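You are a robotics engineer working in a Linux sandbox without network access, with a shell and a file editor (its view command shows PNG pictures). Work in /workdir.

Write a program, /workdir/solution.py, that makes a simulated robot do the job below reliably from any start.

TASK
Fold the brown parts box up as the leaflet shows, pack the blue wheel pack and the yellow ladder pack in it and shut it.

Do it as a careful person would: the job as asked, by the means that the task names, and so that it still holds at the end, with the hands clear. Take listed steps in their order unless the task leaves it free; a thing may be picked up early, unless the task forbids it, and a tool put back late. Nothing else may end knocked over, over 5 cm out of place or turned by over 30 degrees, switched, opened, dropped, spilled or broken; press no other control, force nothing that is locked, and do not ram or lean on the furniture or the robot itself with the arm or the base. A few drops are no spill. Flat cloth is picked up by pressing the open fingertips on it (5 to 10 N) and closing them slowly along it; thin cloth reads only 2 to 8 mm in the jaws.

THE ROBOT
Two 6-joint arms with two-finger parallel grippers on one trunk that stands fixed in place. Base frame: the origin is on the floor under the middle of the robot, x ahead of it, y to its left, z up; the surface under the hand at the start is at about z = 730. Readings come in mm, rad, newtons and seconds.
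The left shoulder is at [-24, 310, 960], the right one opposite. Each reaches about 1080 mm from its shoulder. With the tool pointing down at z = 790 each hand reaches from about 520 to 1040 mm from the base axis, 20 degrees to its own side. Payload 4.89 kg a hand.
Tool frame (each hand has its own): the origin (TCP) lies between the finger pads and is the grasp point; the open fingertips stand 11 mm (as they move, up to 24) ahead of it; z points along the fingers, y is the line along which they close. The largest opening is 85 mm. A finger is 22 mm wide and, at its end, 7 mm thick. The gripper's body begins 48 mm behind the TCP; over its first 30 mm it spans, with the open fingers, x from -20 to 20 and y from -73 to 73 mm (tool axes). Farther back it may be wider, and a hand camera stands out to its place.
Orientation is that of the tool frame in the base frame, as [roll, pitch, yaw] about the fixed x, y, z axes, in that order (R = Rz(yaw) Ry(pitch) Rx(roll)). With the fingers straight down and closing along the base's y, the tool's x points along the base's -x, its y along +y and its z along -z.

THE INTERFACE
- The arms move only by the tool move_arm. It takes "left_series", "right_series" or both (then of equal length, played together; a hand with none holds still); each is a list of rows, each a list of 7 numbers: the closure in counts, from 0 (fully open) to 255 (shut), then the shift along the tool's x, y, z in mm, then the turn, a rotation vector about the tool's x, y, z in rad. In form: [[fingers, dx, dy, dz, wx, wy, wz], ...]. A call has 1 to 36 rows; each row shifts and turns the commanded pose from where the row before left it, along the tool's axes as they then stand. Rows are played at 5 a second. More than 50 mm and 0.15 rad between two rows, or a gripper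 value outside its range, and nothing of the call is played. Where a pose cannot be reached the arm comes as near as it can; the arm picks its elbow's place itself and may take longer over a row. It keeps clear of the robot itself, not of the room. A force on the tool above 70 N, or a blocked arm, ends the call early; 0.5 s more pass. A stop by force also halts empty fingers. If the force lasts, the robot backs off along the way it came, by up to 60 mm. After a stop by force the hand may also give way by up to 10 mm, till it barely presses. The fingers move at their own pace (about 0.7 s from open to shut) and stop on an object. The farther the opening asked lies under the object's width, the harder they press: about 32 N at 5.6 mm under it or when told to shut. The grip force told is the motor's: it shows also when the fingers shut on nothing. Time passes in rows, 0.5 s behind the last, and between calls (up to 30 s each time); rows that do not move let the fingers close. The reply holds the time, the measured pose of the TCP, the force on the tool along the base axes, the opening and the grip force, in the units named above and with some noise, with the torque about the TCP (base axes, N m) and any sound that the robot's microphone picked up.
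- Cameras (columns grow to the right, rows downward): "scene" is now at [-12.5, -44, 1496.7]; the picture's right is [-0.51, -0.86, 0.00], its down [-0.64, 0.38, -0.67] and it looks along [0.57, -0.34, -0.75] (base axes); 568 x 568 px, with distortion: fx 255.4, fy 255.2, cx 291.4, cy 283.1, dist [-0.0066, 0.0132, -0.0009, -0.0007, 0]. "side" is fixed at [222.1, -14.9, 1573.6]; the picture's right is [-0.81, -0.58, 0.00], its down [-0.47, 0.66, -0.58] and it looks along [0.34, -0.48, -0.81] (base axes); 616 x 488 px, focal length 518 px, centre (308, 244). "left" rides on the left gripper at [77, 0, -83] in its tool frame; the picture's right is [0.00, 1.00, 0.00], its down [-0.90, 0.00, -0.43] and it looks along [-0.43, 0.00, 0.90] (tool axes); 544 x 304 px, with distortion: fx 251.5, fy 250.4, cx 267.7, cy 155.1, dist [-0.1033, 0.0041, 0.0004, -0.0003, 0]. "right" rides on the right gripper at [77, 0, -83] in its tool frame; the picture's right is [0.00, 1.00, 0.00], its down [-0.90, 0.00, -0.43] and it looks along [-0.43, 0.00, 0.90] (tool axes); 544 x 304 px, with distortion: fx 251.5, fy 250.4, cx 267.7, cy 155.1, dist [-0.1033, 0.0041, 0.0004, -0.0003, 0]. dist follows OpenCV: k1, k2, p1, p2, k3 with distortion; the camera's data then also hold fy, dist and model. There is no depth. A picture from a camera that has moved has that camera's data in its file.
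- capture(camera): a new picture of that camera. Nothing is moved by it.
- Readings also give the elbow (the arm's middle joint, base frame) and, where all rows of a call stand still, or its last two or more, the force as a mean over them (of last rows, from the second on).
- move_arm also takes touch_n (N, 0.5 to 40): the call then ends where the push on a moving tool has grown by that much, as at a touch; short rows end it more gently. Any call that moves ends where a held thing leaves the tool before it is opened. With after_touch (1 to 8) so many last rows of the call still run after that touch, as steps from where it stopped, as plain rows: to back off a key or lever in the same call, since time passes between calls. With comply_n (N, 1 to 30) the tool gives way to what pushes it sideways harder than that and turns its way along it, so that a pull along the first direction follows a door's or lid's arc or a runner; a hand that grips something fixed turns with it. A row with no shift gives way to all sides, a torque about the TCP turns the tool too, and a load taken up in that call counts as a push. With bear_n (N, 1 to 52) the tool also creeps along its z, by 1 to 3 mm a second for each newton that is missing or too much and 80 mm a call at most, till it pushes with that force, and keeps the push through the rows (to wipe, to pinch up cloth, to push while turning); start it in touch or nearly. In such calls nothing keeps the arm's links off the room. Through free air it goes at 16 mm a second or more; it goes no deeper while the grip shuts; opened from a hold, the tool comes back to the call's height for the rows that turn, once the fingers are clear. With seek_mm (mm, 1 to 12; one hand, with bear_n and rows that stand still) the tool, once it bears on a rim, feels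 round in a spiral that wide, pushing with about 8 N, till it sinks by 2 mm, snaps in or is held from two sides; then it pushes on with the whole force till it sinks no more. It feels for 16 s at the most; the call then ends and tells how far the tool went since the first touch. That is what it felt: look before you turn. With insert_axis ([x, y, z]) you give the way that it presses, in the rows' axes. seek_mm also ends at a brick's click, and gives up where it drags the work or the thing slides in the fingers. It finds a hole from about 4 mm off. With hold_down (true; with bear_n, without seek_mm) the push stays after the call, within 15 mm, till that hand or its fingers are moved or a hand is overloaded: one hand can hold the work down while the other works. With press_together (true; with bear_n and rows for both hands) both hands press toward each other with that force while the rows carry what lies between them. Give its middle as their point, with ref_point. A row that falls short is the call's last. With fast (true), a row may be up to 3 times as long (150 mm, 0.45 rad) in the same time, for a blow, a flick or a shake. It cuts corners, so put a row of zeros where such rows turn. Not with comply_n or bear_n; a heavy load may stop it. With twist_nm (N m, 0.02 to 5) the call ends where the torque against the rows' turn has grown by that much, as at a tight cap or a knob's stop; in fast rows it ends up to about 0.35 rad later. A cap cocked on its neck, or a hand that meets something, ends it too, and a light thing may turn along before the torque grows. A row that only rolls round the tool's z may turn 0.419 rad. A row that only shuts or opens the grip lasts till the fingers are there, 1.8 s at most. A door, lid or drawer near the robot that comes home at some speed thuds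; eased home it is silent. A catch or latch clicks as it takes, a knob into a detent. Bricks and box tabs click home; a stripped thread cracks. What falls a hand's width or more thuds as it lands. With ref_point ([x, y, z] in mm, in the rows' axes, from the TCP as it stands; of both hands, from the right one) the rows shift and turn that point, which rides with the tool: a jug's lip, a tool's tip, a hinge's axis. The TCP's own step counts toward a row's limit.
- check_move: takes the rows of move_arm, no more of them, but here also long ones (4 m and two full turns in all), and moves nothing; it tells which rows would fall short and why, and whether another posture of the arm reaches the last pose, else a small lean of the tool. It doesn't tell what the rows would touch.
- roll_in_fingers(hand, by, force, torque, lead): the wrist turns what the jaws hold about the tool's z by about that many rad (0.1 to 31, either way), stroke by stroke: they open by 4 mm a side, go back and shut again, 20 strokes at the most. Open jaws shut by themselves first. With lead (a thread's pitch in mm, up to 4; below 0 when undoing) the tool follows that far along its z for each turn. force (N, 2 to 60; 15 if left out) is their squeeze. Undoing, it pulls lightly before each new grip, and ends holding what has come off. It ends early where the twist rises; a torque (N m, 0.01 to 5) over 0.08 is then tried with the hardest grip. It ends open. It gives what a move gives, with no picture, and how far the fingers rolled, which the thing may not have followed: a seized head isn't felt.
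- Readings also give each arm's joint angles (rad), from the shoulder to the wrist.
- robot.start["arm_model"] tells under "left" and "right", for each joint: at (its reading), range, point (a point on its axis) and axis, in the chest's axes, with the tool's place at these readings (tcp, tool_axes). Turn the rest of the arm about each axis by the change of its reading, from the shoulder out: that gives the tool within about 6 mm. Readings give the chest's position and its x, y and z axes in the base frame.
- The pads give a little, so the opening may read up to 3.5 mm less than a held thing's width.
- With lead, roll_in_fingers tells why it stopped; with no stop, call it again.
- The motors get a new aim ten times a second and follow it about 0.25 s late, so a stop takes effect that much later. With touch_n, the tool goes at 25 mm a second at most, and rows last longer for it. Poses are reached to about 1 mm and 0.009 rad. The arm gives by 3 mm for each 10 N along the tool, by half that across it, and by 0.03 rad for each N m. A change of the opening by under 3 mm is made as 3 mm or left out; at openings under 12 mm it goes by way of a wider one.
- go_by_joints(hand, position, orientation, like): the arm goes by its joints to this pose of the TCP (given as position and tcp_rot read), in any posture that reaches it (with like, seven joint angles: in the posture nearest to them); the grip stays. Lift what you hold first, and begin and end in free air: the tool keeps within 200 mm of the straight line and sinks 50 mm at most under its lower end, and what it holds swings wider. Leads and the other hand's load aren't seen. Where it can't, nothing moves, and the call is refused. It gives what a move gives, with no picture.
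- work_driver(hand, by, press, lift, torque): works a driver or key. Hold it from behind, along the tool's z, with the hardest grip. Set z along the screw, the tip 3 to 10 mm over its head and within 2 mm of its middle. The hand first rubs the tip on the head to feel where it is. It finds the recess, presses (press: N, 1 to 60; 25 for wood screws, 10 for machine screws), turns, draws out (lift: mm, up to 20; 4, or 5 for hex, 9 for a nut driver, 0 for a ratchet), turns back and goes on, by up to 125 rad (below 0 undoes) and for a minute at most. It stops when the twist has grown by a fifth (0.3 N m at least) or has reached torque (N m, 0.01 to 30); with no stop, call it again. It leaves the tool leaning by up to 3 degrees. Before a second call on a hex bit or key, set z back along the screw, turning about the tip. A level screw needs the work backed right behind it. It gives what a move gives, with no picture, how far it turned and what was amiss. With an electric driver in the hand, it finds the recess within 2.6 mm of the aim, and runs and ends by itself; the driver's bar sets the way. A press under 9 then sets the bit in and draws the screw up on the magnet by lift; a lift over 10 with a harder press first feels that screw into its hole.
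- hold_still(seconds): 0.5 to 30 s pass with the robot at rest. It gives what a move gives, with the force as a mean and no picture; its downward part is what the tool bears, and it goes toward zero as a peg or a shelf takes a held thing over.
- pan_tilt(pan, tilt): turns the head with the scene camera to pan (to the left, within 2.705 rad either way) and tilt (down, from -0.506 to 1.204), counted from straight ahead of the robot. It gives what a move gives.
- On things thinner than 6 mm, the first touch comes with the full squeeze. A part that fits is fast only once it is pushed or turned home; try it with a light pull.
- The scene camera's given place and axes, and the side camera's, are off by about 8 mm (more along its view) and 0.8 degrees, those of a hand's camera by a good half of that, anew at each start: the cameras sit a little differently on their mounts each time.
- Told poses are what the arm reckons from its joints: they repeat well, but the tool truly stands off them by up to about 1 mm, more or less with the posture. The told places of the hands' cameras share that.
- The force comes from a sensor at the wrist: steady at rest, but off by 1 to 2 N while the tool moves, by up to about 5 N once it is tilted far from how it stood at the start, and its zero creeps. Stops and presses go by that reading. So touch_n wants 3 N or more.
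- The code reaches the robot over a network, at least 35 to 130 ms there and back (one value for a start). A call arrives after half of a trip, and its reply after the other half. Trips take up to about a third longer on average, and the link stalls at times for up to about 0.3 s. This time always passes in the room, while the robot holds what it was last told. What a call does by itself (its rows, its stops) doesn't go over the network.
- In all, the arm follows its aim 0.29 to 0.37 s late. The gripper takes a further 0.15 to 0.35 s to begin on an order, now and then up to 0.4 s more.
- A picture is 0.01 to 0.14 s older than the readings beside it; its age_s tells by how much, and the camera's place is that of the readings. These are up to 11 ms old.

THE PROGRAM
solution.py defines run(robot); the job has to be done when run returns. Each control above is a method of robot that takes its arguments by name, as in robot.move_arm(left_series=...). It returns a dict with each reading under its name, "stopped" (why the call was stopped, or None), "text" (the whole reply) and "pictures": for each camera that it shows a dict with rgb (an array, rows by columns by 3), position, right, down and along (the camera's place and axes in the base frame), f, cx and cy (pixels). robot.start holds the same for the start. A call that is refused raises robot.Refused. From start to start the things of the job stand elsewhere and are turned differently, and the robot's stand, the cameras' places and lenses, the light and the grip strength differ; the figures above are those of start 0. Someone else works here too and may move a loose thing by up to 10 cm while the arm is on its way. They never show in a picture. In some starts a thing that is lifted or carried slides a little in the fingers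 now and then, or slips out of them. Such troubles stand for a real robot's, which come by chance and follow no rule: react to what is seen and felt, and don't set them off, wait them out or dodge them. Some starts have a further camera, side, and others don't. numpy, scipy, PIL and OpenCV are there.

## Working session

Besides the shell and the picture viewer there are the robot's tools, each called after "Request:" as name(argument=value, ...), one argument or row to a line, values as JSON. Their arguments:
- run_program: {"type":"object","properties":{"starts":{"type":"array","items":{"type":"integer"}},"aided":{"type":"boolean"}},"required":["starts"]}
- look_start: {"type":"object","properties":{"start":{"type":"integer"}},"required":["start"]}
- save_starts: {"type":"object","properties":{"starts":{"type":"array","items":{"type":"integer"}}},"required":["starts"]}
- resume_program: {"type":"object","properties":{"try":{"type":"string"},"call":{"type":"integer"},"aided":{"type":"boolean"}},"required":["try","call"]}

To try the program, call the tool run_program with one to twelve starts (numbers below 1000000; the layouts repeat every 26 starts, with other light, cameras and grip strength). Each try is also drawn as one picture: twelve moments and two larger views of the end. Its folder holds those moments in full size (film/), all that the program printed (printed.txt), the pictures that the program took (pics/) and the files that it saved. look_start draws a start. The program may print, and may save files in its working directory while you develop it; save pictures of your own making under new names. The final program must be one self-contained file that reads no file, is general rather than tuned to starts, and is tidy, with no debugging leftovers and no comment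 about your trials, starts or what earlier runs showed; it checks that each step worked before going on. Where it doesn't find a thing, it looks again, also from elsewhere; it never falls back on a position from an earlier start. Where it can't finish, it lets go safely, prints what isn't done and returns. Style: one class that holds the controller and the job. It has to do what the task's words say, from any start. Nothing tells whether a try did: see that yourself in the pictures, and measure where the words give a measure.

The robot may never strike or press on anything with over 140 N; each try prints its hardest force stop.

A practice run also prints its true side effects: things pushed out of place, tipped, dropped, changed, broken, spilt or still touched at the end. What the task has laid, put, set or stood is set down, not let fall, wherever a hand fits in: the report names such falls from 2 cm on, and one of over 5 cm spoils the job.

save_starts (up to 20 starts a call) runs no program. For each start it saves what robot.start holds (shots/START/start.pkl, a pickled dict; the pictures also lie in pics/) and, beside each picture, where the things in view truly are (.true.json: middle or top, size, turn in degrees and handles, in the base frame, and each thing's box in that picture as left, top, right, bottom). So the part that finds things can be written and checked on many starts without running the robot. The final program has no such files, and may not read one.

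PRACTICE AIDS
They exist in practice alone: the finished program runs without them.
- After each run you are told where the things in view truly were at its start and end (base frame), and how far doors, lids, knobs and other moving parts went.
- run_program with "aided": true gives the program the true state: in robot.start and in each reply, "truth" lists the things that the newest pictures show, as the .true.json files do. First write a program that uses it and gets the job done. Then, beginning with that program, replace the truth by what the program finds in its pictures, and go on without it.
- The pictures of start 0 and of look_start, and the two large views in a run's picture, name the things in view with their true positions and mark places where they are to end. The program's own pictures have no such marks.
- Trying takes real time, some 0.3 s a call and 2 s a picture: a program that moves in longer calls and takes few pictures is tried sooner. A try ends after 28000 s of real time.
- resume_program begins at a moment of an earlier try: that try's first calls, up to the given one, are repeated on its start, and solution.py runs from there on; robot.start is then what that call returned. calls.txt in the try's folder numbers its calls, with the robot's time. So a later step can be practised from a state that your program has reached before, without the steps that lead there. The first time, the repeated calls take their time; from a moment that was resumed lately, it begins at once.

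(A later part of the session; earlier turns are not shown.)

```bash
cd /workdir; sed -n 420,820p job.py
```

```text
                if "touch_n" in options:
                    return False
                raise RuntimeError(stopped)
            if stopped and done < rows:
                return self.play({hand: poses[done:] for hand, poses in track.items()}, step, turn, **options)
            track = {hand: poses[done:] for hand, poses in track.items()}
        return True

    def shifted(self, hand, shift):
        position, axes, opening = self.aim[hand]
        return position + shift, axes, opening

    def grip(self, hand, opening):
        self.play({hand: raised(self.aim[hand], 0, opening)}, rest=4)
        return self.state[hand + "_width"]

    def touch(self, hand, shift, newtons=3.0, step=1.5):
        """Moves by up to `shift`; True if something was met on the way."""
        start, along = self.aim[hand], unit(shift)
        if self.play({hand: self.shifted(hand, shift)}, step=step, touch_n=newtons):
            return False
        self.aim[hand] = start[0] + along * (along @ (self.measured(hand)[0] - start[0])), start[1], start[2]
        return True

    def press(self, hand, newtons):
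        """Feels for what lies just below, presses on it, and keeps that up while the other hand works."""
        if not self.touch(hand, -20 * Z, 4, 2.5):
            raise RuntimeError("there is nothing to press on")
        self.pressing.add(hand)
        self.play({hand: self.aim[hand]}, rest=8, bear_n=newtons, hold_down=True,
                  insert_axis=[float(v) for v in self.aim[hand][1].T @ -Z])

    def ease_off(self, hand):
        """Ends a press. The arm's aim lies under the hand until it is free."""
        if hand in self.pressing:
            self.pressing.discard(hand)
            self.play({hand: self.shifted(hand, 20 * Z)}, step=4, rest=2)
            self.aim[hand] = (*self.measured(hand), self.aim[hand][2])

    def travel(self, hand, goal, over=None):
        """Goes up, across at `over` above the table, and gently down. The wrist rolls the way that its range allows."""
        self.ease_off(hand)
        if np.linalg.norm(self.measured(hand)[0] - self.aim[hand][0]) > 1.5:
            self.aim[hand] = (*self.measured(hand), self.aim[hand][2])
        start = self.aim[hand]
        top = np.vstack(box_shape(self.box))[:, 2].max() + 45 if over is None else self.box["z"] + over
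        a, b = (vec(*pose[0][:2], max(pose[0][2], top + 24)) for pose in (start, goal))
        roll, goal_roll = wrist_roll(hand, start), wrist_roll(hand, goal)
        path = [(a, start[1], start[2])]
        n = int(1 + max(abs(goal_roll - roll) / 24, np.linalg.norm(goal[1][:, 2] - start[1][:, 2]) / 0.4))
        for t in np.arange(1, n + 1) / n:
            position, along = a + t * (b - a), unit(start[1][:, 2] + t * (goal[1][:, 2] - start[1][:, 2]))
            camera = rot(along, roll + t * (goal_roll - roll)) @ -wrist(hand, position, along)[0]
            path.append((position, np.c_[camera, np.cross(along, camera), along], goal[2]))
        descent = min(45.0, b[2] - goal[0][2]) if b[2] - goal[0][2] > 8 else 0.0
        self.play({hand: path + [raised(goal, descent)]}, step=45, turn=0.145)
        if descent and not self.play({hand: goal}, step=5, touch_n=14):
            raise RuntimeError(f"something is in the {hand} hand's way")

    def stand_aside(self, hand):
        camera = bearing(ARM_BASE[hand] - vec(480, -480 * SIDE[hand], 0))
        self.travel(hand, tip_pose(vec(480, -480 * SIDE[hand], 1000), tool_axes(camera), self.aim[hand][2]))

    # ------------------------------------------------------------ poses at the box

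    def world(self, point):
        return place_of(self.box) + rot(Z, self.box["yaw"]) @ np.asarray(point, float)

    def local(self, point):
        return rot(Z, -self.box["yaw"]) @ (point - place_of(self.box))

    def pose(self, point, camera, lean=0.0, toward=0.0, opening=0.0, at=(0.0, 0.0)):
        return box_pose(self.box, point, camera, lean, toward, opening, at)

    def turned(self, pose, point, axis, angle):
        turn, centre = rot(rot(Z, self.box["yaw"]) @ axis, angle), self.world(point)
        return centre + turn @ (pose[0] - centre), turn @ pose[1], pose[2]

    def hold(self, hand, point, toward, newtons):
        """Pins the box down with one hand, leant out of the other's way."""
        self.travel(hand, self.pose(vec(*point) + 11 * Z, toward, 30, toward))
        self.press(hand, newtons)

    def stand_by(self, hand):
        """Goes to the hand's own side of the box, from where its camera sees all of it."""
        self.travel(hand, view_pose(self.world((0, 40, 0)), self.box["yaw"] + 90 - 90 * SIDE[hand], 25, 400))

    # ------------------------------------------------------------ seeing

    def view(self, camera):
        self.state = {**self.state, **self.robot.capture(camera=camera)}
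        return remounted(read_picture(self.state["pictures"][camera]), self.mounts[camera])

    def peer(self, hand, point, distance):
        """A picture of a point from the arm's own side, leaning as much as the reach needs."""
        camera = bearing(ARM_BASE[hand] - point)
        self.travel(hand, least_lean(hand, [view_pose(point, camera, lean, distance, 85.0) for lean in range(0, 41, 10)]))
        return self.view(hand)

    def nearer_hand(self, *points):
        return min(HANDS, key=lambda hand: max(abs(np.hypot(*(p - ARM_BASE[hand])[:2]) - 600) for p in points))

    def measure(self, views, *guesses):
        """Fits the box to the views, from each guess at some panels' angles. False if they don't bear it out."""
        box = max((fit(box_shape, {**self.box, **guess}, views, {**BOX_STEPS, **dict.fromkeys(guess, 4)}, list(guess))
                   for guess in guesses or [{}]), key=lambda found: found["votes"])
        if box["seen"] < 120 * len(views) or box["clash"] > 0.08:
            return False
        self.box = box
        return True

    def look(self, expected=None, hands=HANDS):
        """Measures the box anew, and the angles of the panels named, which may be other than expected."""
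        guesses = [expected, {name: self.box[name] for name in expected}] if expected else []
        self.box.update(expected or {})
        for attempt in range(3):
            before = place_of(self.box)
            for hand in hands:
                self.stand_by(hand)
            if self.measure([self.view(hand) for hand in hands], *guesses):
                if np.linalg.norm(place_of(self.box) - before) < 25 or attempt == 2:
                    return
            elif (box := fit(box_shape, self.box, [self.view("scene")], BOX_STEPS))["seen"] > 60:
                self.box = box
        raise RuntimeError("the box isn't to be seen as it should be")

    def find_blank(self, views):
        votes = sum(from_above(v, "card", TABLE_Z + CARD) - from_above(v, "table", TABLE_Z) for v in views)
        score, box = best_match(votes.clip(-1, 1), box_shape, self.box, range(0, 360, 6))
        if score > 0.75:
            self.box = box
        return score > 0.75

    def sight_pack(self, colour, views):
        pack = {"colour": colour, "z": self.box["z"] + 17, "pitch": 0.0}
        top = pack["z"] + PACKS[colour][2] / 2
        votes = sum(from_above(v, colour, top) - 0.3 * from_above(v, "table", top) for v in views)
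        score, pack = best_match(votes.clip(0, 1) * grown(self.table, 9), pack_shape, pack, range(0, 180, 10))
        return pack if score > 0.2 else None

    def survey(self):
        """Finds the blank and the packs, and maps the table and what stands on it."""
        views = [read_picture(self.state["pictures"][camera]) for camera in self.mounts if camera in self.state["pictures"]]
        pan, tilt = self.state["head pan, tilt"]
        for turn in (0.0, 0.5, -0.5, None):
            if self.find_blank(views):
                break
            if turn is None:
                raise RuntimeError("the blank isn't to be seen")
            for hand in HANDS:
                self.stand_aside(hand)
            self.robot.pan_tilt(pan=pan + turn, tilt=tilt)
            views = [self.view(camera) for camera in self.mounts]
        hand = self.nearer_hand(place_of(self.box))
        self.stand_aside(OTHER[hand])
        self.see_blank(hand)
        views += [self.view(camera) for camera in self.mounts]
        for view in views:
            box = fit(box_shape, self.box, [view], BOX_STEPS)
            if box["seen"] > 100 and np.linalg.norm(place_of(self.box) - place_of(box)) < 50:
                view["position"] = view["position"] + place_of(self.box) - place_of(box)
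        green = largest(shrunk(sum(from_above(view, "table", TABLE_Z) for view in views) > 0.6, 3))
        blank = drawn([cv2.convexHull(((s[:, :2] - GRID[0, 0]) / CELL).astype(np.float32))[:, 0] for s in box_shape(self.box)],
                      green.shape)
        self.table = filled(green)
        things = shrunk(self.table & ~grown(green, 3) & ~grown(blank, 5), 5)
        self.from_edge = clearance(self.table) - clearance(~self.table)
        self.from_things = clearance(~grown(things, 5))
        self.packs = {colour: self.sight_pack(colour, views) for colour in PACKS}
        self.work_place = self.choose_work_place()

    def see_blank(self, hand):
        for _ in range(3):
            view = self.peer(hand, self.world((0, 45, 0)), 430)
            box = fit(box_shape, self.box, [view], BOX_STEPS)
            if box["seen"] > 250 and box["clash"] < 0.04:
                self.box = box
                return
            self.find_blank([view, self.view("scene")])
        raise RuntimeError("the blank isn't to be seen")

    def calibrate(self):
        """Feels the table's height, and finds how the hands' cameras sit from views all round the flat blank."""
        shots, heights = [], []
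        for hand in HANDS:
            self.stand_aside(OTHER[hand])
            self.travel(hand, self.pose((0, 0, 12), 270))
            if not self.touch(hand, -18 * Z):
                raise RuntimeError("the blank isn't under the fingers")
            heights.append(self.aim[hand][0][2] - tip_depth(0) - CARD)
            own = 90 - 90 * SIDE[hand]
            for camera, lean, distance, y in ((180 - own, 0, 330, 45), (270, 5, 400, 45), (own, 0, 230, 0), (own, 25, 400, 40)):
                self.travel(hand, view_pose(self.world((0, y, 0)), self.box["yaw"] + camera, lean, distance))
                view = self.view(hand)
                solids = box_shape(fit(box_shape, self.box, [view], {**BOX_STEPS, "z": 2}))
                points = evidence(view, self.box, solids)[1]
                shots.append((hand, view, points[abs(outside(points, outlines(view, solids))) < 3]))
        self.box["z"] = np.mean(heights)
        spread = np.r_[20, 20, 5, [4, 4, 4, 0.5, 0.5, 0.5] * 2]

        def unpack(change):
            change = change * spread
            box = {**self.box, **{key: self.box[key] + c for key, c in zip(BOX_STEPS, change)}}
            return box, dict(zip(HANDS, change[3:].reshape(2, 6)))

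        def misfit(change):
            box, mounts = unpack(change)
            solids = box_shape(box)
            return np.concatenate([outside(points, outlines(remounted(view, mounts[hand]), solids))
                                   for hand, view, points in shots] + [3 * change])

        result = least_squares(misfit, np.zeros(len(spread)), loss="soft_l1", f_scale=0.7, max_nfev=40)
        if (abs(result.fun) < 1.5).mean() < 0.8:
            raise RuntimeError("the views of the blank don't agree")
        self.box, mounts = unpack(result.x)
        for hand in HANDS:
            self.mounts[hand] += mounts[hand]

    # ------------------------------------------------------------ laying the blank out

    def choose_work_place(self):
        """Where both hands reach all round the blank, with table under it, room behind it and no arm before it."""
        outline = prism(mirrored((82, -80), (135, -10), (125, 200), (60, 265)), 0)
        extremes = (("left", (-30, 261, 70), 180), ("left", (-25, 35, 90), 120, 30, 120),
                    ("right", (120, 175, 70), 270), ("right", (25, 35, 90), 60, 30, 60),
                    ("left", (-70, -115, 70), 270, 38, 270), ("right", (0, -100, 38), 270, 45, 270))

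        def strain(x, y, turn):
            box = placed(x, y, turn)
            spots = cells(place_of(box) + outline @ rot(Z, box["yaw"]).T)
            wrist_before = place_of(box) + 320 * heading(box["yaw"] - 90)
            margins = [self.from_edge[spots].min(), self.from_things[spots].min() - 40,
                       160 - abs(wrist_before[1]),
                       *(spare_reach(hand, box_pose(box, *pose)) for hand, *pose in extremes)]
            return np.exp(-vec(*margins) / 20).sum() + (turn / 50) ** 2

        def placed(x, y, turn):
            yaw = np.mean([bearing(vec(x, y, 0) - ARM_BASE[hand]) for hand in HANDS]) - 90 + turn
            return {"x": x, "y": y, "z": TABLE_Z, "yaw": yaw}

        def best(*ranges):
            return min(itertools.product(*ranges), key=lambda choice: strain(*choice))

        x, y, _ = best(range(480, 721, 30), range(-200, 281, 30), (-10, 0, 10))
        return placed(*best(range(x - 30, x + 31, 10), range(y - 30, y + 31, 10), range(-15, 16, 5)))

    def turning_place(self, middle, goal):
        """A spot near the goal where the blank, with this middle, can spin without brushing anything."""
        spots = goal + 15 * vec(*[(x - 12, y - 12, 0) for x, y in np.ndindex(25, 25)])
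        cost = (10 * np.maximum(250 - self.from_things[cells(spots)], 0) + 10 * np.maximum(150 - self.from_edge[cells(spots)], 0)
                + np.linalg.norm(spots - goal, axis=1) + 0.3 * np.linalg.norm(spots - middle, axis=1))
        return spots[cost.argmin()]

    def drag(self, hand, shift, turn):
        """Slides the blank under the open fingertips. It turns only while it slides, so they also circle."""
        laps = np.ceil(abs(turn) / 50) if abs(turn) > 4 else 0
        start, n = self.world((0, 40, CARD)) - 0.12 * shift, int(max(16 * laps, np.linalg.norm(shift) / 15)) + 1

        def at(t, up):
            camera = bearing(ARM_BASE[hand] - start - shift / 2) + turn * (t - 0.5)
            return tip_pose(start + t * shift + 25 * (heading(360 * laps * t) - X) + up * Z, tool_axes(camera), 85.0)

        self.travel(hand, at(0, 10))
        if not self.touch(hand, -16 * Z):
            raise RuntimeError("the blank isn't under the fingers")
        down = self.aim[hand][0][2] - at(0, 0)[0][2] - 5
        self.play({hand: at(0, down)}, step=2)
        self.play({hand: [at(t, down) for t in np.arange(1, n + 1) / n]}, rest=2)
        self.play({hand: self.shifted(hand, 14 * Z)}, step=4)

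    def lay_out(self):
        """Brings the blank to the work place. It follows the fingers only in part, so each stroke is measured."""
        goal = place_of(self.work_place) + 40 * heading(self.work_place["yaw"] + 90)
        hand = self.nearer_hand(self.world((0, 40, 0)), goal)
        spin_at = self.turning_place(self.world((0, 40, 0)), goal)
        self.stand_aside(OTHER[hand])
        for _ in range(14):
            middle, turn = self.world((0, 40, 0)), wrap(self.work_place["yaw"] - self.box["yaw"])
            shift = (goal if abs(turn) < 25 else spin_at) - middle
            if np.linalg.norm(shift) < 10 and abs(turn) < 4:
                return
            if abs(turn) >= 25 and np.linalg.norm(shift) > 45:
                turn = 0.0
            shift, turn = shift * min(1, 180 / (np.linalg.norm(shift) + 1e-6)), np.clip(turn, -130, 130)
            self.drag(hand, shift / 0.8, turn / 0.45)
            middle, self.box["yaw"] = middle + shift, self.box["yaw"] + turn
            self.box["x"], self.box["y"], _ = middle - 40 * heading(self.box["yaw"] + 90)
            self.see_blank(hand)
        if np.linalg.norm(shift) > 30 or abs(turn) > 12:
            raise RuntimeError("the blank doesn't slide")

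    # ------------------------------------------------------------ folding

    def until(self, done, action, expected, hands=HANDS, tries=3):
        """Does a step, and again while the pictures show that it hasn't worked."""
        for _ in range(tries):
            try:
                action()
            except RuntimeError as trouble:
                print("Interrupted:", trouble)
                self.draw_back(hands)
            self.look(expected, hands)
            if done():
                return
        raise RuntimeError("it doesn't stay as it is folded")

    def draw_back(self, hands):
        """Frees the hands from the box, as far as they can go."""
        for hand in hands:
            with contextlib.suppress(RuntimeError):
                self.ease_off(hand)
                if self.state[hand + "_width"] > max(1.5, self.aim[hand][2] + 1):
                    self.grip(hand, min(85.0, self.state[hand + "_width"] + 20))
                self.play({hand: self.shifted(hand, -25 * self.aim[hand][1][:, 2])}, step=8)

    def lift_edge(self, hand, panel, crease, out, length):
        """Feels for a flat panel's edge and pushes on it, along an arc, till the panel stands at 60 degrees.

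        Gives the function that puts the finger at a distance from the crease and a height.
        """
        along, crease = heading(out), vec(*crease, 0)
        camera = 270 if out != 90 else 90 - 90 * SIDE[hand]
        face = (0, -7 * np.sign(heading(camera - 90) @ along))

        def finger(distance, height, lean=0.0):
            return self.pose(crease + distance * along + (height + 7 * np.sin(np.radians(lean))) * Z, camera, lean, out, at=face)

        self.travel(hand, finger(length + 8, 7), over=70)
        self.touch(hand, -11 * Z)
        met = self.touch(hand, rot(Z, self.box["yaw"]) @ along * -20, 9, 1)
        position, axes, _ = self.aim[hand]
        felt = self.local(position + axes @ vec(*face, tip_depth(0))) - crease
        if self.box[panel] < 8:
            if not met or abs(felt @ along - length) > 6:
                raise RuntimeError(f"the {panel}'s edge isn't where it was seen")
            crease = crease + (felt @ along - length + 1) * along
        crease = crease + np.clip(felt[2], -2, 2) * Z

        def arc(angle, radius, lean=0.0):
            c, s, _ = heading(angle)
            return finger(radius * c + CARD / 2 * s, radius * s, lean)

        self.play({hand: [arc(angle, length - 7.5) for angle in range(0, 61, 5)]}, step=4)
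        return finger, arc

    def fold_side(self, hand):
        """Card springs half way back, so the side is folded almost flat onto the floor."""
        k, side = SIDE[hand], f"{hand} side"

        def fold():
            self.hold(OTHER[hand], (-20 * k, 0, CARD), 90 + 90 * k, 40)
            _, arc = self.lift_edge(hand, side, (81.5 * k, 0), 90 - 90 * k, 43.5)
            self.play({hand: [arc(angle, 33) for angle in range(70, 141, 10)]}, step=6)
            self.play({hand: [self.pose((x * k, 0, z), 270) for x, z in ((57, 17), (55, 9), (55, 3))]}, step=2, rest=3)
            self.play({hand: [arc(angle, 33) for angle in range(140, 59, -20)]}, step=10)
            self.stand_by(hand)

        self.until(lambda: self.box[side] > 78, fold, {side: 90, f"{hand} front ear": -40, f"{hand} back ear": -40})

    def fold_ear(self, hand, end):
        """Walks the shut fingers round the side's end, so that they sweep the ear in."""
        k, ear = SIDE[hand], f"{hand} {end} ear"
        e, sweep, rest = (1, 134, 87) if end == "back" else (-1, 122, 77)

        def peg(angle):
            return self.pose(vec(81.5 * k, 58.3 * e, 5) + 36 * heading(90 * e + k * e * angle), 270)

        def fold():
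            if end == "front":
                self.hold(OTHER[hand], (-25 * k, 35, CARD), 90 + 30 * k, 35)
            else:
                self.hold(OTHER[hand], (-30 * k, -53, 53), 270 - 30 * k, 25)
            self.travel(hand, peg(-92))
            self.play({hand: [peg(angle) for angle in np.linspace(-84, sweep, 27)]}, step=6, rest=2)
            self.play({hand: [peg(angle) for angle in np.linspace(sweep - 12, 45, 7)]}, step=8)
            self.stand_by(hand)

        self.until(lambda: self.box[ear] > rest - 17, fold, {ear: rest, f"{hand} side": self.box[f"{hand} side"]})

    def crease_front(self):
        """Tips the box forward by a side wall: the table bends the front wall up enough to get a finger under it."""
        hand, k = "left", -1

        def pinch(tip, opening):
            pose = raised(self.pose((81.5 * k, -35, 11), 270), 0, opening)
            return self.turned(self.turned(pose, (81.5 * k, -35, 25), X, -22), (0, -61.5, CARD / 2), X, tip)

        def fold():
            self.travel(hand, pinch(0, 30))
            if self.grip(hand, 0) < 1:
                raise RuntimeError("the side wall isn't between the fingers")
            self.play({hand: [pinch(tip, 0) for tip in np.linspace(0, 58, 12)]}, rest=2)
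            self.play({hand: [pinch(tip, 0) for tip in np.linspace(58, 0, 10)]}, rest=2)
            self.grip(hand, 30)
            self.play({hand: self.shifted(hand, 50 * Z)})

        self.until(lambda: self.box["front wall"] > 13, fold, {"front wall": 20})

    def on_inner_wall(self, hand, angles, lean, radius, deeper=0.0):
        """The finger on the inner wall's outer face, for these angles of front wall, wall top and inner wall."""
        front, top, inner = 180 - np.cumsum(angles)
```

```bash
cd /workdir; sed -n 820,1214p job.py
```

```text
        front, top, inner = 180 - np.cumsum(angles)
        point = (vec(0, -61.5, CARD / 2) + 43.1 * rising(front) + 6.8 * rising(top) + radius * rising(inner)
                 + (CARD / 2 - deeper) * rising(inner + 90))
        point = point + 7 * np.sign(inner - lean) * (rising(inner) - rising(lean))
        return self.pose(point, 90 - 90 * SIDE[hand], lean, 270)

    def fold_front(self):
        """Raises the front wall, rolls it over the ears and presses the inner wall in against the other hand."""
        hand, backer = "right", "left"
        chain = {"front wall": 90, "wall top": 80, "inner wall": 100}

        def finger(front, top, inner, lean, radius=27, deeper=0):
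            angles = np.maximum((front, top, inner), [self.box[name] for name in chain])
            return self.on_inner_wall(hand, angles, lean, radius, deeper)

        def backstop(y):
            return self.pose((0, y, 40), 270, 45, 270, at=(-9, 0))

        def fold():
            self.hold(backer, (-35, 35, CARD), 140, 35)
            self.travel(hand, self.pose((0, -175, 8), 0, 35, 270))
            self.play({hand: [self.pose((0, -140, 14), 0, 35, 270)] + [finger(a, 3, 3, 35) for a in range(40, 71, 10)]}, step=6)
            self.play({hand: [finger(*q) for q in ((85, 5, 5, 30), (92, 15, 12, 30), (92, 35, 12, 25), (92, 55, 12, 15),
                                                   (92, 70, 12, 10), (90, 85, 12, 0))]}, step=4, turn=0.06)
            self.ease_off(backer)
            self.travel(backer, self.pose((-150, -20, 100), 270, 22, 200), over=60)
            self.play({hand: finger(91, 80, 20, -10, 36)}, step=3, turn=0.06)
            self.travel(backer, self.pose((-70, -115, 70), 270, 38, 270), over=60)
            self.travel(backer, backstop(-90), over=40)
            self.play({backer: backstop(-62)}, step=4)
            self.play({hand: [finger(*q, 36) for q in ((91, 88, 45, -20), (91, 89, 60, -28), (91, 86, 72, -30),
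                                                       (91, 84, 85, -30), (91, 84, 95, -30))]}, step=3, turn=0.06, rest=2)
            for deeper in (3, 6, 9, 11):
                self.play({hand: finger(91, 84, 95, -30, 36, deeper), backer: backstop(-61 + deeper)}, step=2, rest=3)
            self.play({hand: finger(90, 90, 90, -30, deeper=-15), backer: backstop(-85)}, step=3)
            self.travel(backer, self.pose((-70, -115, 70), 270, 38, 270), over=40)
            self.play({hand: [self.pose((0, -12, 40), 0, -20, 270), self.pose((0, 0, 70), 0)]})

        self.until(lambda: abs(self.box["front wall"] - 90) < 12, fold, chain)
        self.box.update({**chain, **{f"{side} {panel}": 90 for side in HANDS for panel in ("side", "front ear")}})

    def seat_tabs(self):
        """Presses on the wall top till the inner wall's two tabs have clicked into the floor."""
        for x, newtons in ((-10, 25), (-40, 35), (20, 35), (-10, 45)):
            if self.clicks < 2:
                self.hold("left", (x, -53, 53), 240, newtons)
        if self.clicks < 2:
            print("The tabs weren't heard to click, but the front wall stands.")

    def by_side_wall(self, hand, tip, opening):
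        """The fingers round a side wall of the box, as it is tipped back onto its back wall."""
        pose = raised(self.pose((81.5 * SIDE[hand], 15, 12), 270, 40, 270), 0, opening)
        return self.turned(raised(pose, -min(1.5, tip / 10)), (0, 61.5, CARD / 2), X, -tip)

    def fold_back(self):
        """Pins the lid and tips the box back over it, which folds the back wall up. The lid stays pinned."""
        hand = "left"

        def fold():
            if "right" not in self.pressing:
                self.hold("right", (20, 150, CARD), 0, 35)
            tip = self.box["floor"]
            self.travel(hand, self.by_side_wall(hand, tip, 30))
            if self.grip(hand, 0) < 1:
                raise RuntimeError("the side wall isn't between the fingers")
            self.play({hand: [self.by_side_wall(hand, a, 0) for a in np.linspace(tip, 97, 17)]}, rest=2)
            self.play({hand: [self.by_side_wall(hand, a, 0) for a in np.linspace(97, 40, 9)]}, rest=2)
            self.box["floor"] = 32
            self.grip(hand, 30)
            self.play({hand: self.shifted(hand, 90 * Z)})

        self.until(lambda: self.box["floor"] > 20, fold, {"floor": 32}, [hand])

    def fold_wing(self, hand):
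        k, wing = SIDE[hand], f"{hand} wing"

        def fold():
            finger, arc = self.lift_edge(hand, wing, (77.5 * k, 175), 90 - 90 * k, 34.5)
            self.play({hand: [arc(angle, 25, (angle - 60) / 8) for angle in range(70, 141, 10)]}, step=6)
            self.play({hand: [finger(-17, 10, 10), finger(-17, 0, 10)]}, step=2, rest=3)
            self.play({hand: [arc(angle, 25, 10) for angle in range(140, 59, -20)]}, step=10)

        self.until(lambda: self.box[wing] > 48, fold, {wing: 88}, [hand])
        self.box[wing] = 90

    def fold_flap(self):
        """The flap is folded only part of the way: its spring against the front wall is what keeps the lid shut."""
        hand = "left"

        def fold():
            _, arc = self.lift_edge(hand, "flap", (-30, 217.6), 90, 35.4)
            self.play({hand: [arc(angle, 26) for angle in np.linspace(70, 115, 6)]}, step=6, rest=2)
            self.play({hand: [arc(angle, 26) for angle in np.linspace(115, 40, 4)]}, step=10)

        self.until(lambda: self.box["flap"] > 35, fold, {"flap": 55}, [hand])

    def fold_lid_edges(self):
        self.fold_wing("left")
        self.fold_flap()
        self.hold("left", (-20, 150, CARD), 180, 40)
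        self.stand_by("right")
        self.fold_wing("right")

    def stand_up(self):
        """Takes the tipped box by a side wall, lets the lid go and sets the box back on its floor."""
        hand, tip = "right", self.box["floor"]
        self.travel(hand, self.by_side_wall(hand, tip + 4, 30))
        self.grip(hand, 0)
        self.stand_by(OTHER[hand])
        self.play({hand: [self.by_side_wall(hand, a, 0) for a in np.linspace(tip + 4, 1, 10)]}, rest=2)
        self.grip(hand, 30)
        self.play({hand: self.shifted(hand, 70 * Z)})
        self.box["floor"] = 0.0
        self.look({"back wall": tip, "lid": 0})

    # ------------------------------------------------------------ packing

    def see_pack(self, pack, view):
        """The pack as one close picture shows it, or None. `lying` tells that it lies flat on the box's floor."""
        pack = fit(pack_shape, pack, [view], PACK_STEPS)
        expected = len(border(drawn(outlines(view, pack_shape(pack)), view["lit"].shape), np.ones_like(view["lit"])))
        if pack["seen"] < max(80, 0.4 * expected) or pack["clash"] > 0.25:
            return None
        floor = self.box["z"] + CARD + PACKS[pack["colour"]][2] / 2
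        if self.in_box(pack) and settled(pack)["pitch"] == 0 and abs(pack["z"] - floor) < 13:
            return fit(pack_shape, {**pack, "z": floor, "pitch": 0.0, "lying": True}, [view], BOX_STEPS)
        return {**pack, "lying": False}

    def spots_to_search(self, colour):
        """Where to look for a pack: where it last was, where the head sees it, then all over the table."""
        if self.packs[colour]:
            yield place_of(self.packs[colour]), 250
        for hand in HANDS:
            self.stand_by(hand)
        if pack := self.sight_pack(colour, [self.view(camera) for camera in self.mounts]):
            yield place_of(pack), 300
        spots = [vec(*spot, TABLE_Z) for spot in GRID[::45, ::45][(self.from_edge > 80)[::45, ::45]]]
        for spot in sorted(spots, key=lambda p: np.linalg.norm(p - place_of(self.box))):
            if min(np.hypot(*(spot - ARM_BASE[hand])[:2]) for hand in HANDS) < 1000:
                yield spot, 480

    def take_turn(self, point):
        """The hand that is to work at a point; the other one makes room."""
        hand = "right" if self.local(point)[0] > -110 else "left"
        self.stand_aside(OTHER[hand])
        return hand

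    def find_pack(self, colour):
        for spot, distance in self.spots_to_search(colour):
            for _ in range(3):
                view = self.peer(self.take_turn(spot), spot, distance)
                pack = self.sight_pack(colour, [view])
                if not pack:
                    break
                if np.linalg.norm((place_of(pack) - spot)[:2]) < 50 and distance <= 300 and (seen := self.see_pack(pack, view)):
                    self.packs[colour] = seen
                    return seen
                spot, distance = place_of(pack), 230 if distance == 300 else 300
        raise RuntimeError(f"the {colour} pack isn't to be seen")

    def grasp_pose(self, hand, pack):
        """Across the pack's width, leant along it no more than the reach needs; None if that is out of reach."""
        width, axes = PACKS[pack["colour"]][1], pack_axes(settled(pack))
        for lean in range(0, 36, 5):
            poses = [tip_pose(place_of(pack), axes @ tool_axes(camera, lean, camera), width) for camera in (0, 180)]
            pose = min(poses, key=lambda p: (p[1][:, 0] @ (place_of(pack) - ARM_BASE[hand])))
            if reachable(hand, pose) and reachable(hand, raised(pose, 80)):
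                return pose
        return None

    def pull_nearer(self, hand, pack):
        """Hooks the leant fingers behind the near end of a pack that lies too far off, and draws it in."""
        length, width, _ = PACKS[pack["colour"]]
        home = bearing(ARM_BASE[hand] - place_of(pack))
        end, way = (v * np.sign(v @ heading(home)) for v in (heading(pack["yaw"]), heading(pack["yaw"] + 90)))
        spot = place_of(pack) + (length / 2 - 18) * end - (width / 2 + 19) * way + 20 * Z
        hook = least_lean(hand, [tip_pose(spot, tool_axes(home, lean, home), at=(11, 0)) for lean in range(20, 49, 4)])
        self.travel(hand, (hook[0] + 30 * heading(home) + 10 * Z, *hook[1:]), over=60)
        self.play({hand: hook}, step=8)
        if self.touch(hand, -25 * Z, 4, 3):
            self.play({hand: self.shifted(hand, 3 * Z)})
        self.touch(hand, 55 * way, 15, 4)
        self.play({hand: [self.shifted(hand, -6 * way), self.shifted(hand, 30 * Z)]}, step=6)
        self.packs[pack["colour"]] = {**pack, **dict(zip("xyz", place_of(pack) + 30 * way))}

    def pick_up(self, hand, pack):
        """Checks from just above that the pack still lies there, feels what it lies on, and takes it."""
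        (_, width, height), pose = PACKS[pack["colour"]], self.grasp_pose(hand, pack)
        opening = width + (9 if self.in_box(pack) else 22)
        self.travel(hand, raised(pose, 60, 85.0))
        seen = self.see_pack(pack, self.view(hand))
        if not seen or np.linalg.norm((place_of(seen) - place_of(pack))[:2]) > 12 or not (pose := self.grasp_pose(hand, seen)):
            return False
        self.play({hand: [raised(pose, 45, opening), raised(pose, 20, opening)]}, step=10, rest=2)
        if self.touch(hand, -(20 if settled(seen)["pitch"] else 38) * Z, 5, 3):
            corner = 11 * abs(pose[1][2, 0])
            felt = self.aim[hand][0][2] + tip_depth(opening) * pose[1][2, 2] - corner
            if felt > max(seen["z"] - corner + 4, self.box["z"] + 13):
                return False
            if not settled(seen)["pitch"]:
                seen["z"] = felt + height / 2
            self.play({hand: self.shifted(hand, (max(2, 7 - corner) + tip_depth(width) - tip_depth(opening)) * Z)})
        self.packs[pack["colour"]] = seen
        if abs(self.grip(hand, width - 7) - width) > 4.5:
            self.grip(hand, opening)
            return False
        self.play({hand: self.shifted(hand, 14 * Z)}, step=4)
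        return True

    def set_down(self, hand, depth):
        """Lowers what the hand holds till it rests, and lets it go."""
        self.touch(hand, -depth * Z, 4, 2)
        self.grip(hand, self.state[hand + "_width"] + 8)
        self.play({hand: self.shifted(hand, 45 * Z)}, step=8)

    def put_in(self, hand, colour, y):
        """Carries the held pack low over the box's side, sees how it and the box now lie, and sets it down at y."""
        _, width, height = PACKS[colour]
        own, pack = 90 - 90 * SIDE[hand], self.packs[colour]
        position, axes, opening = self.aim[hand]
        if pack_axes(pack)[:, 0] @ axes[:, 0] < 0:
            pack = {**pack, "yaw": pack["yaw"] + 180, "pitch": -pack["pitch"]}
        offset, held = axes.T @ (place_of(pack) + 14 * Z - position), axes.T @ pack_axes(settled(pack))

        def carrying(x, z):
            turned = rot(Z, self.box["yaw"] + own) @ held.T
            return self.world((x, y, z + height / 2)) - turned @ offset, turned, opening

        if not self.in_box(pack):
            beside = self.local(place_of(pack))[0] * SIDE[hand] > 180
            self.travel(hand, carrying(220 * SIDE[hand], 40), over=40 if beside else None)
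        for _ in range(3):
            self.travel(hand, carrying(0, 56), over=60)
            if self.state[hand + "_width"] < width - 5:
                return
            before, view = self.world((0, y, 56 + height / 2)), self.view(hand)
            pack = {**pack, **dict(zip("xyz", before)), "yaw": self.box["yaw"] + own, "pitch": 0.0}
            pack, (position, axes, _) = self.see_pack(pack, view) or pack, self.aim[hand]
            offset, held = axes.T @ (place_of(pack) - position), axes.T @ pack_axes(settled(pack, 5))
            if not self.measure([view]):
                self.look(hands=[OTHER[hand]])
            if np.linalg.norm(self.world((0, y, 56 + height / 2)) - before) < 10:
                break
        self.play({hand: [carrying(0, 56), carrying(0, CARD + 10)]}, step=6, touch_n=8)
        self.set_down(hand, 18)
        self.packs[colour] = {**pack, "z": self.box["z"] + CARD + height / 2}

    def in_box(self, pack):
        x, y, _ = self.local(place_of(pack))
        return abs(x) < 80 and abs(y) < 60

    def push_forward(self, hand, pack, by):
        """Pushes a pack toward the front wall with both fingers' narrow sides, which also squares it."""
        _, width, height = PACKS[pack["colour"]]
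        x, y, _ = self.local(place_of(pack))

        def behind(gap):
            return self.pose((x, y + width / 2 + gap + 4.4, CARD + height - 9.5), 270, 25, 270, 24, at=(11, 0))

        skew = abs(np.sin(np.radians(pack["yaw"] - self.box["yaw"])))
        self.travel(hand, raised(behind(4 + 20 * skew), 20))
        self.touch(hand, -20 * Z, 4, 3)
        self.play({hand: behind(-by)}, step=3, touch_n=8)
        self.play({hand: behind(4 - by)}, step=3)

    def stow(self, colour):
        """Gets one pack to lie on the box's floor, behind any that is in already."""
        width = PACKS[colour][1]
        front = -39 + sum(PACKS[packed][1] + 1 for packed in self.packed)
        for _ in range(10):
            pack = self.find_pack(colour)
            hand = self.take_turn(place_of(pack))
            corners = np.array([self.local(corner) for corner in pack_shape(pack)[0]])
            lying = pack["lying"] and abs(corners[:, 0]).max() < 70
            skew = abs(wrap(2 * (pack["yaw"] - self.box["yaw"]))) / 2
            behind = self.local(place_of(pack))[1] - width / 2 - front
            if lying and skew < 15 and -5 < behind < 3.5:
                self.packed.append(colour)
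                return
            try:
                if lying and skew < 15 and behind > 0:
                    self.push_forward(hand, pack, behind)
                elif not self.grasp_pose(hand, pack):
                    self.pull_nearer(hand, pack)
                    continue
                elif self.pick_up(hand, pack):
                    self.put_in(hand, colour, max(-22, front + 10) + width / 2)
                else:
                    continue
            except RuntimeError as trouble:
                print("Interrupted:", trouble)
                self.let_go()
            self.look()
        raise RuntimeError(f"the {colour} pack doesn't get into the box")

    def pack_both(self):
        def distance(colour):
            return np.linalg.norm(place_of(self.packs[colour]) - ARM_BASE["right"]) if self.packs[colour] else np.inf

        for colour in sorted(PACKS, key=distance):
            self.stow(colour)

    # ------------------------------------------------------------ shutting

    def shut_lid(self):
        """One hand pushes the lid over, while the other keeps the box from sliding and then steers the flap in."""
        hand, guide = "left", "right"
        hinge = vec(0, 61.5, 44.9)

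        def pusher(wall, lid, radius=86, clear=0):
            angle, top = wall + lid, vec(0, 61.5, CARD / 2) + 43.4 * rising(wall)
            if angle <= 90:
                point = top + 114 * rising(angle) + vec(0, 10 + clear, -np.interp(angle, (30, 90), (18, 28)))
            else:
                point = top + radius * rising(angle) + CARD / 2 * rising(angle - 90) + vec(0, 6, -1)
            return self.pose(point, 180)

        def straddle(lid, opening=57, lean=None, radius=50):
            point = hinge + radius * rising(90 + lid) + CARD / 2 * rising(lid)
            lean = np.degrees(np.arccos((63 - point[1]) / opening)) if lean is None else lean
            return self.pose(point + opening / 2 * rising(-lean), 180, lean, 90, opening)

        def backstop(y, z, lean=45):
            return self.pose((0, y, z), 270, lean, 270, at=(-11, 0))

        def on_flap(lid, flap, clear=0):
            point = hinge + 112.7 * rising(90 + lid) + 23 * rising(90 + lid + flap) + (CARD / 2 + clear) * rising(lid + flap)
            return backstop(point[1], max(point[2], 55), 28)

        def shut():
            self.travel(guide, self.pose((0, -61, 56), 270, 45, 270, at=(11, 0)))
            self.press(guide, 25)
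            self.travel(hand, pusher(30, 0, clear=25))
            self.play({hand: [pusher(*q) for q in ((30, 0), (45, 0), (60, 0), (75, 0), (90, 0), (90, 10), (90, 20), (90, 30),
                                                   (90, 40, 80), (90, 50, 65))]}, step=6)
            self.ease_off(guide)
            self.play({guide: [backstop(-69, 62), backstop(-69, 38), backstop(-63.5, 38)]}, step=5)
            self.play({hand: [pusher(90, 60, 55), pusher(90, 70, 50)]}, step=4, rest=1)
            self.play({hand: [straddle(70, opening, 10, 46) for opening in (0, 15, 25, 35, 45, 57)]}, step=3, rest=2)
            self.play({hand: [straddle(70, 57, 20, 46), straddle(70)]}, step=3, turn=0.06)
            self.play({guide: [backstop(-100, 38), backstop(-100, 85, 35), on_flap(70, 55, 12)]}, step=10)
            self.play({guide: [on_flap(70, flap) for flap in (55, 70, 85, 95, 105, 112)]}, step=3, rest=2)
            self.play({hand: [straddle(78), straddle(84)], guide: [on_flap(76, 110), on_flap(82, 100)]}, step=1.5, rest=2)
            self.play({guide: self.shifted(guide, rot(Z, self.box["yaw"]) @ vec(0, -35, 8))}, step=5)
            self.play({hand: [straddle(90), straddle(95)]}, step=2, rest=3)
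            self.play({hand: self.shifted(hand, rot(Z, self.box["yaw"]) @ vec(0, 3, 25))}, step=3)
            self.travel(guide, self.pose((90, -125, 100), 270, 30, 270), over=60)

        self.until(lambda: self.box["back wall"] + self.box["lid"] > 174, shut, {"back wall": 88, "lid": 93, "flap": 86})

    # ------------------------------------------------------------ the whole job

    def let_go(self):
        """Sets down what a hand holds, and draws both hands back."""
        for hand in HANDS:
            if self.state[hand + "_width"] > self.aim[hand][2] + 3 and self.aim[hand][2] > 20:
                self.set_down(hand, 150)
        self.draw_back(HANDS)

    def steps(self):
        return [("find the blank", self.survey),
                ("lay the blank within reach", self.lay_out),
                ("measure the blank", self.calibrate),
                ("fold the left side up", lambda: self.fold_side("left")),
                ("fold the right side up", lambda: self.fold_side("right")),
                ("fold the right front ear in", lambda: self.fold_ear("right", "front")),
                ("fold the left front ear in", lambda: self.fold_ear("left", "front")),
                ("crease the front wall", self.crease_front),
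                ("roll the front wall over", self.fold_front),
                ("press the tabs home", self.seat_tabs),
                ("fold the right back ear in", lambda: self.fold_ear("right", "back")),
                ("fold the left back ear in", lambda: self.fold_ear("left", "back")),
                ("fold the back wall up", self.fold_back),
                ("fold the lid's wings and flap", self.fold_lid_edges),
                ("stand the box up", self.stand_up),
                ("pack both packs", self.pack_both),
                ("shut the lid", self.shut_lid)]

    def run(self):
        steps = self.steps()
        for i, (name, step) in enumerate(steps):
            try:
                step()
            except (RuntimeError, self.robot.Refused) as trouble:
                print(f"Stopped, as {trouble}. Not done:", ", ".join(name for name, _ in steps[i:]))
                try:
                    self.let_go()
                except (RuntimeError, self.robot.Refused) as trouble:
                    print("Couldn't draw the hands back:", trouble)
                return
        print("The box is folded, packed and shut.")


def run(robot):
    Job(robot).run()
```

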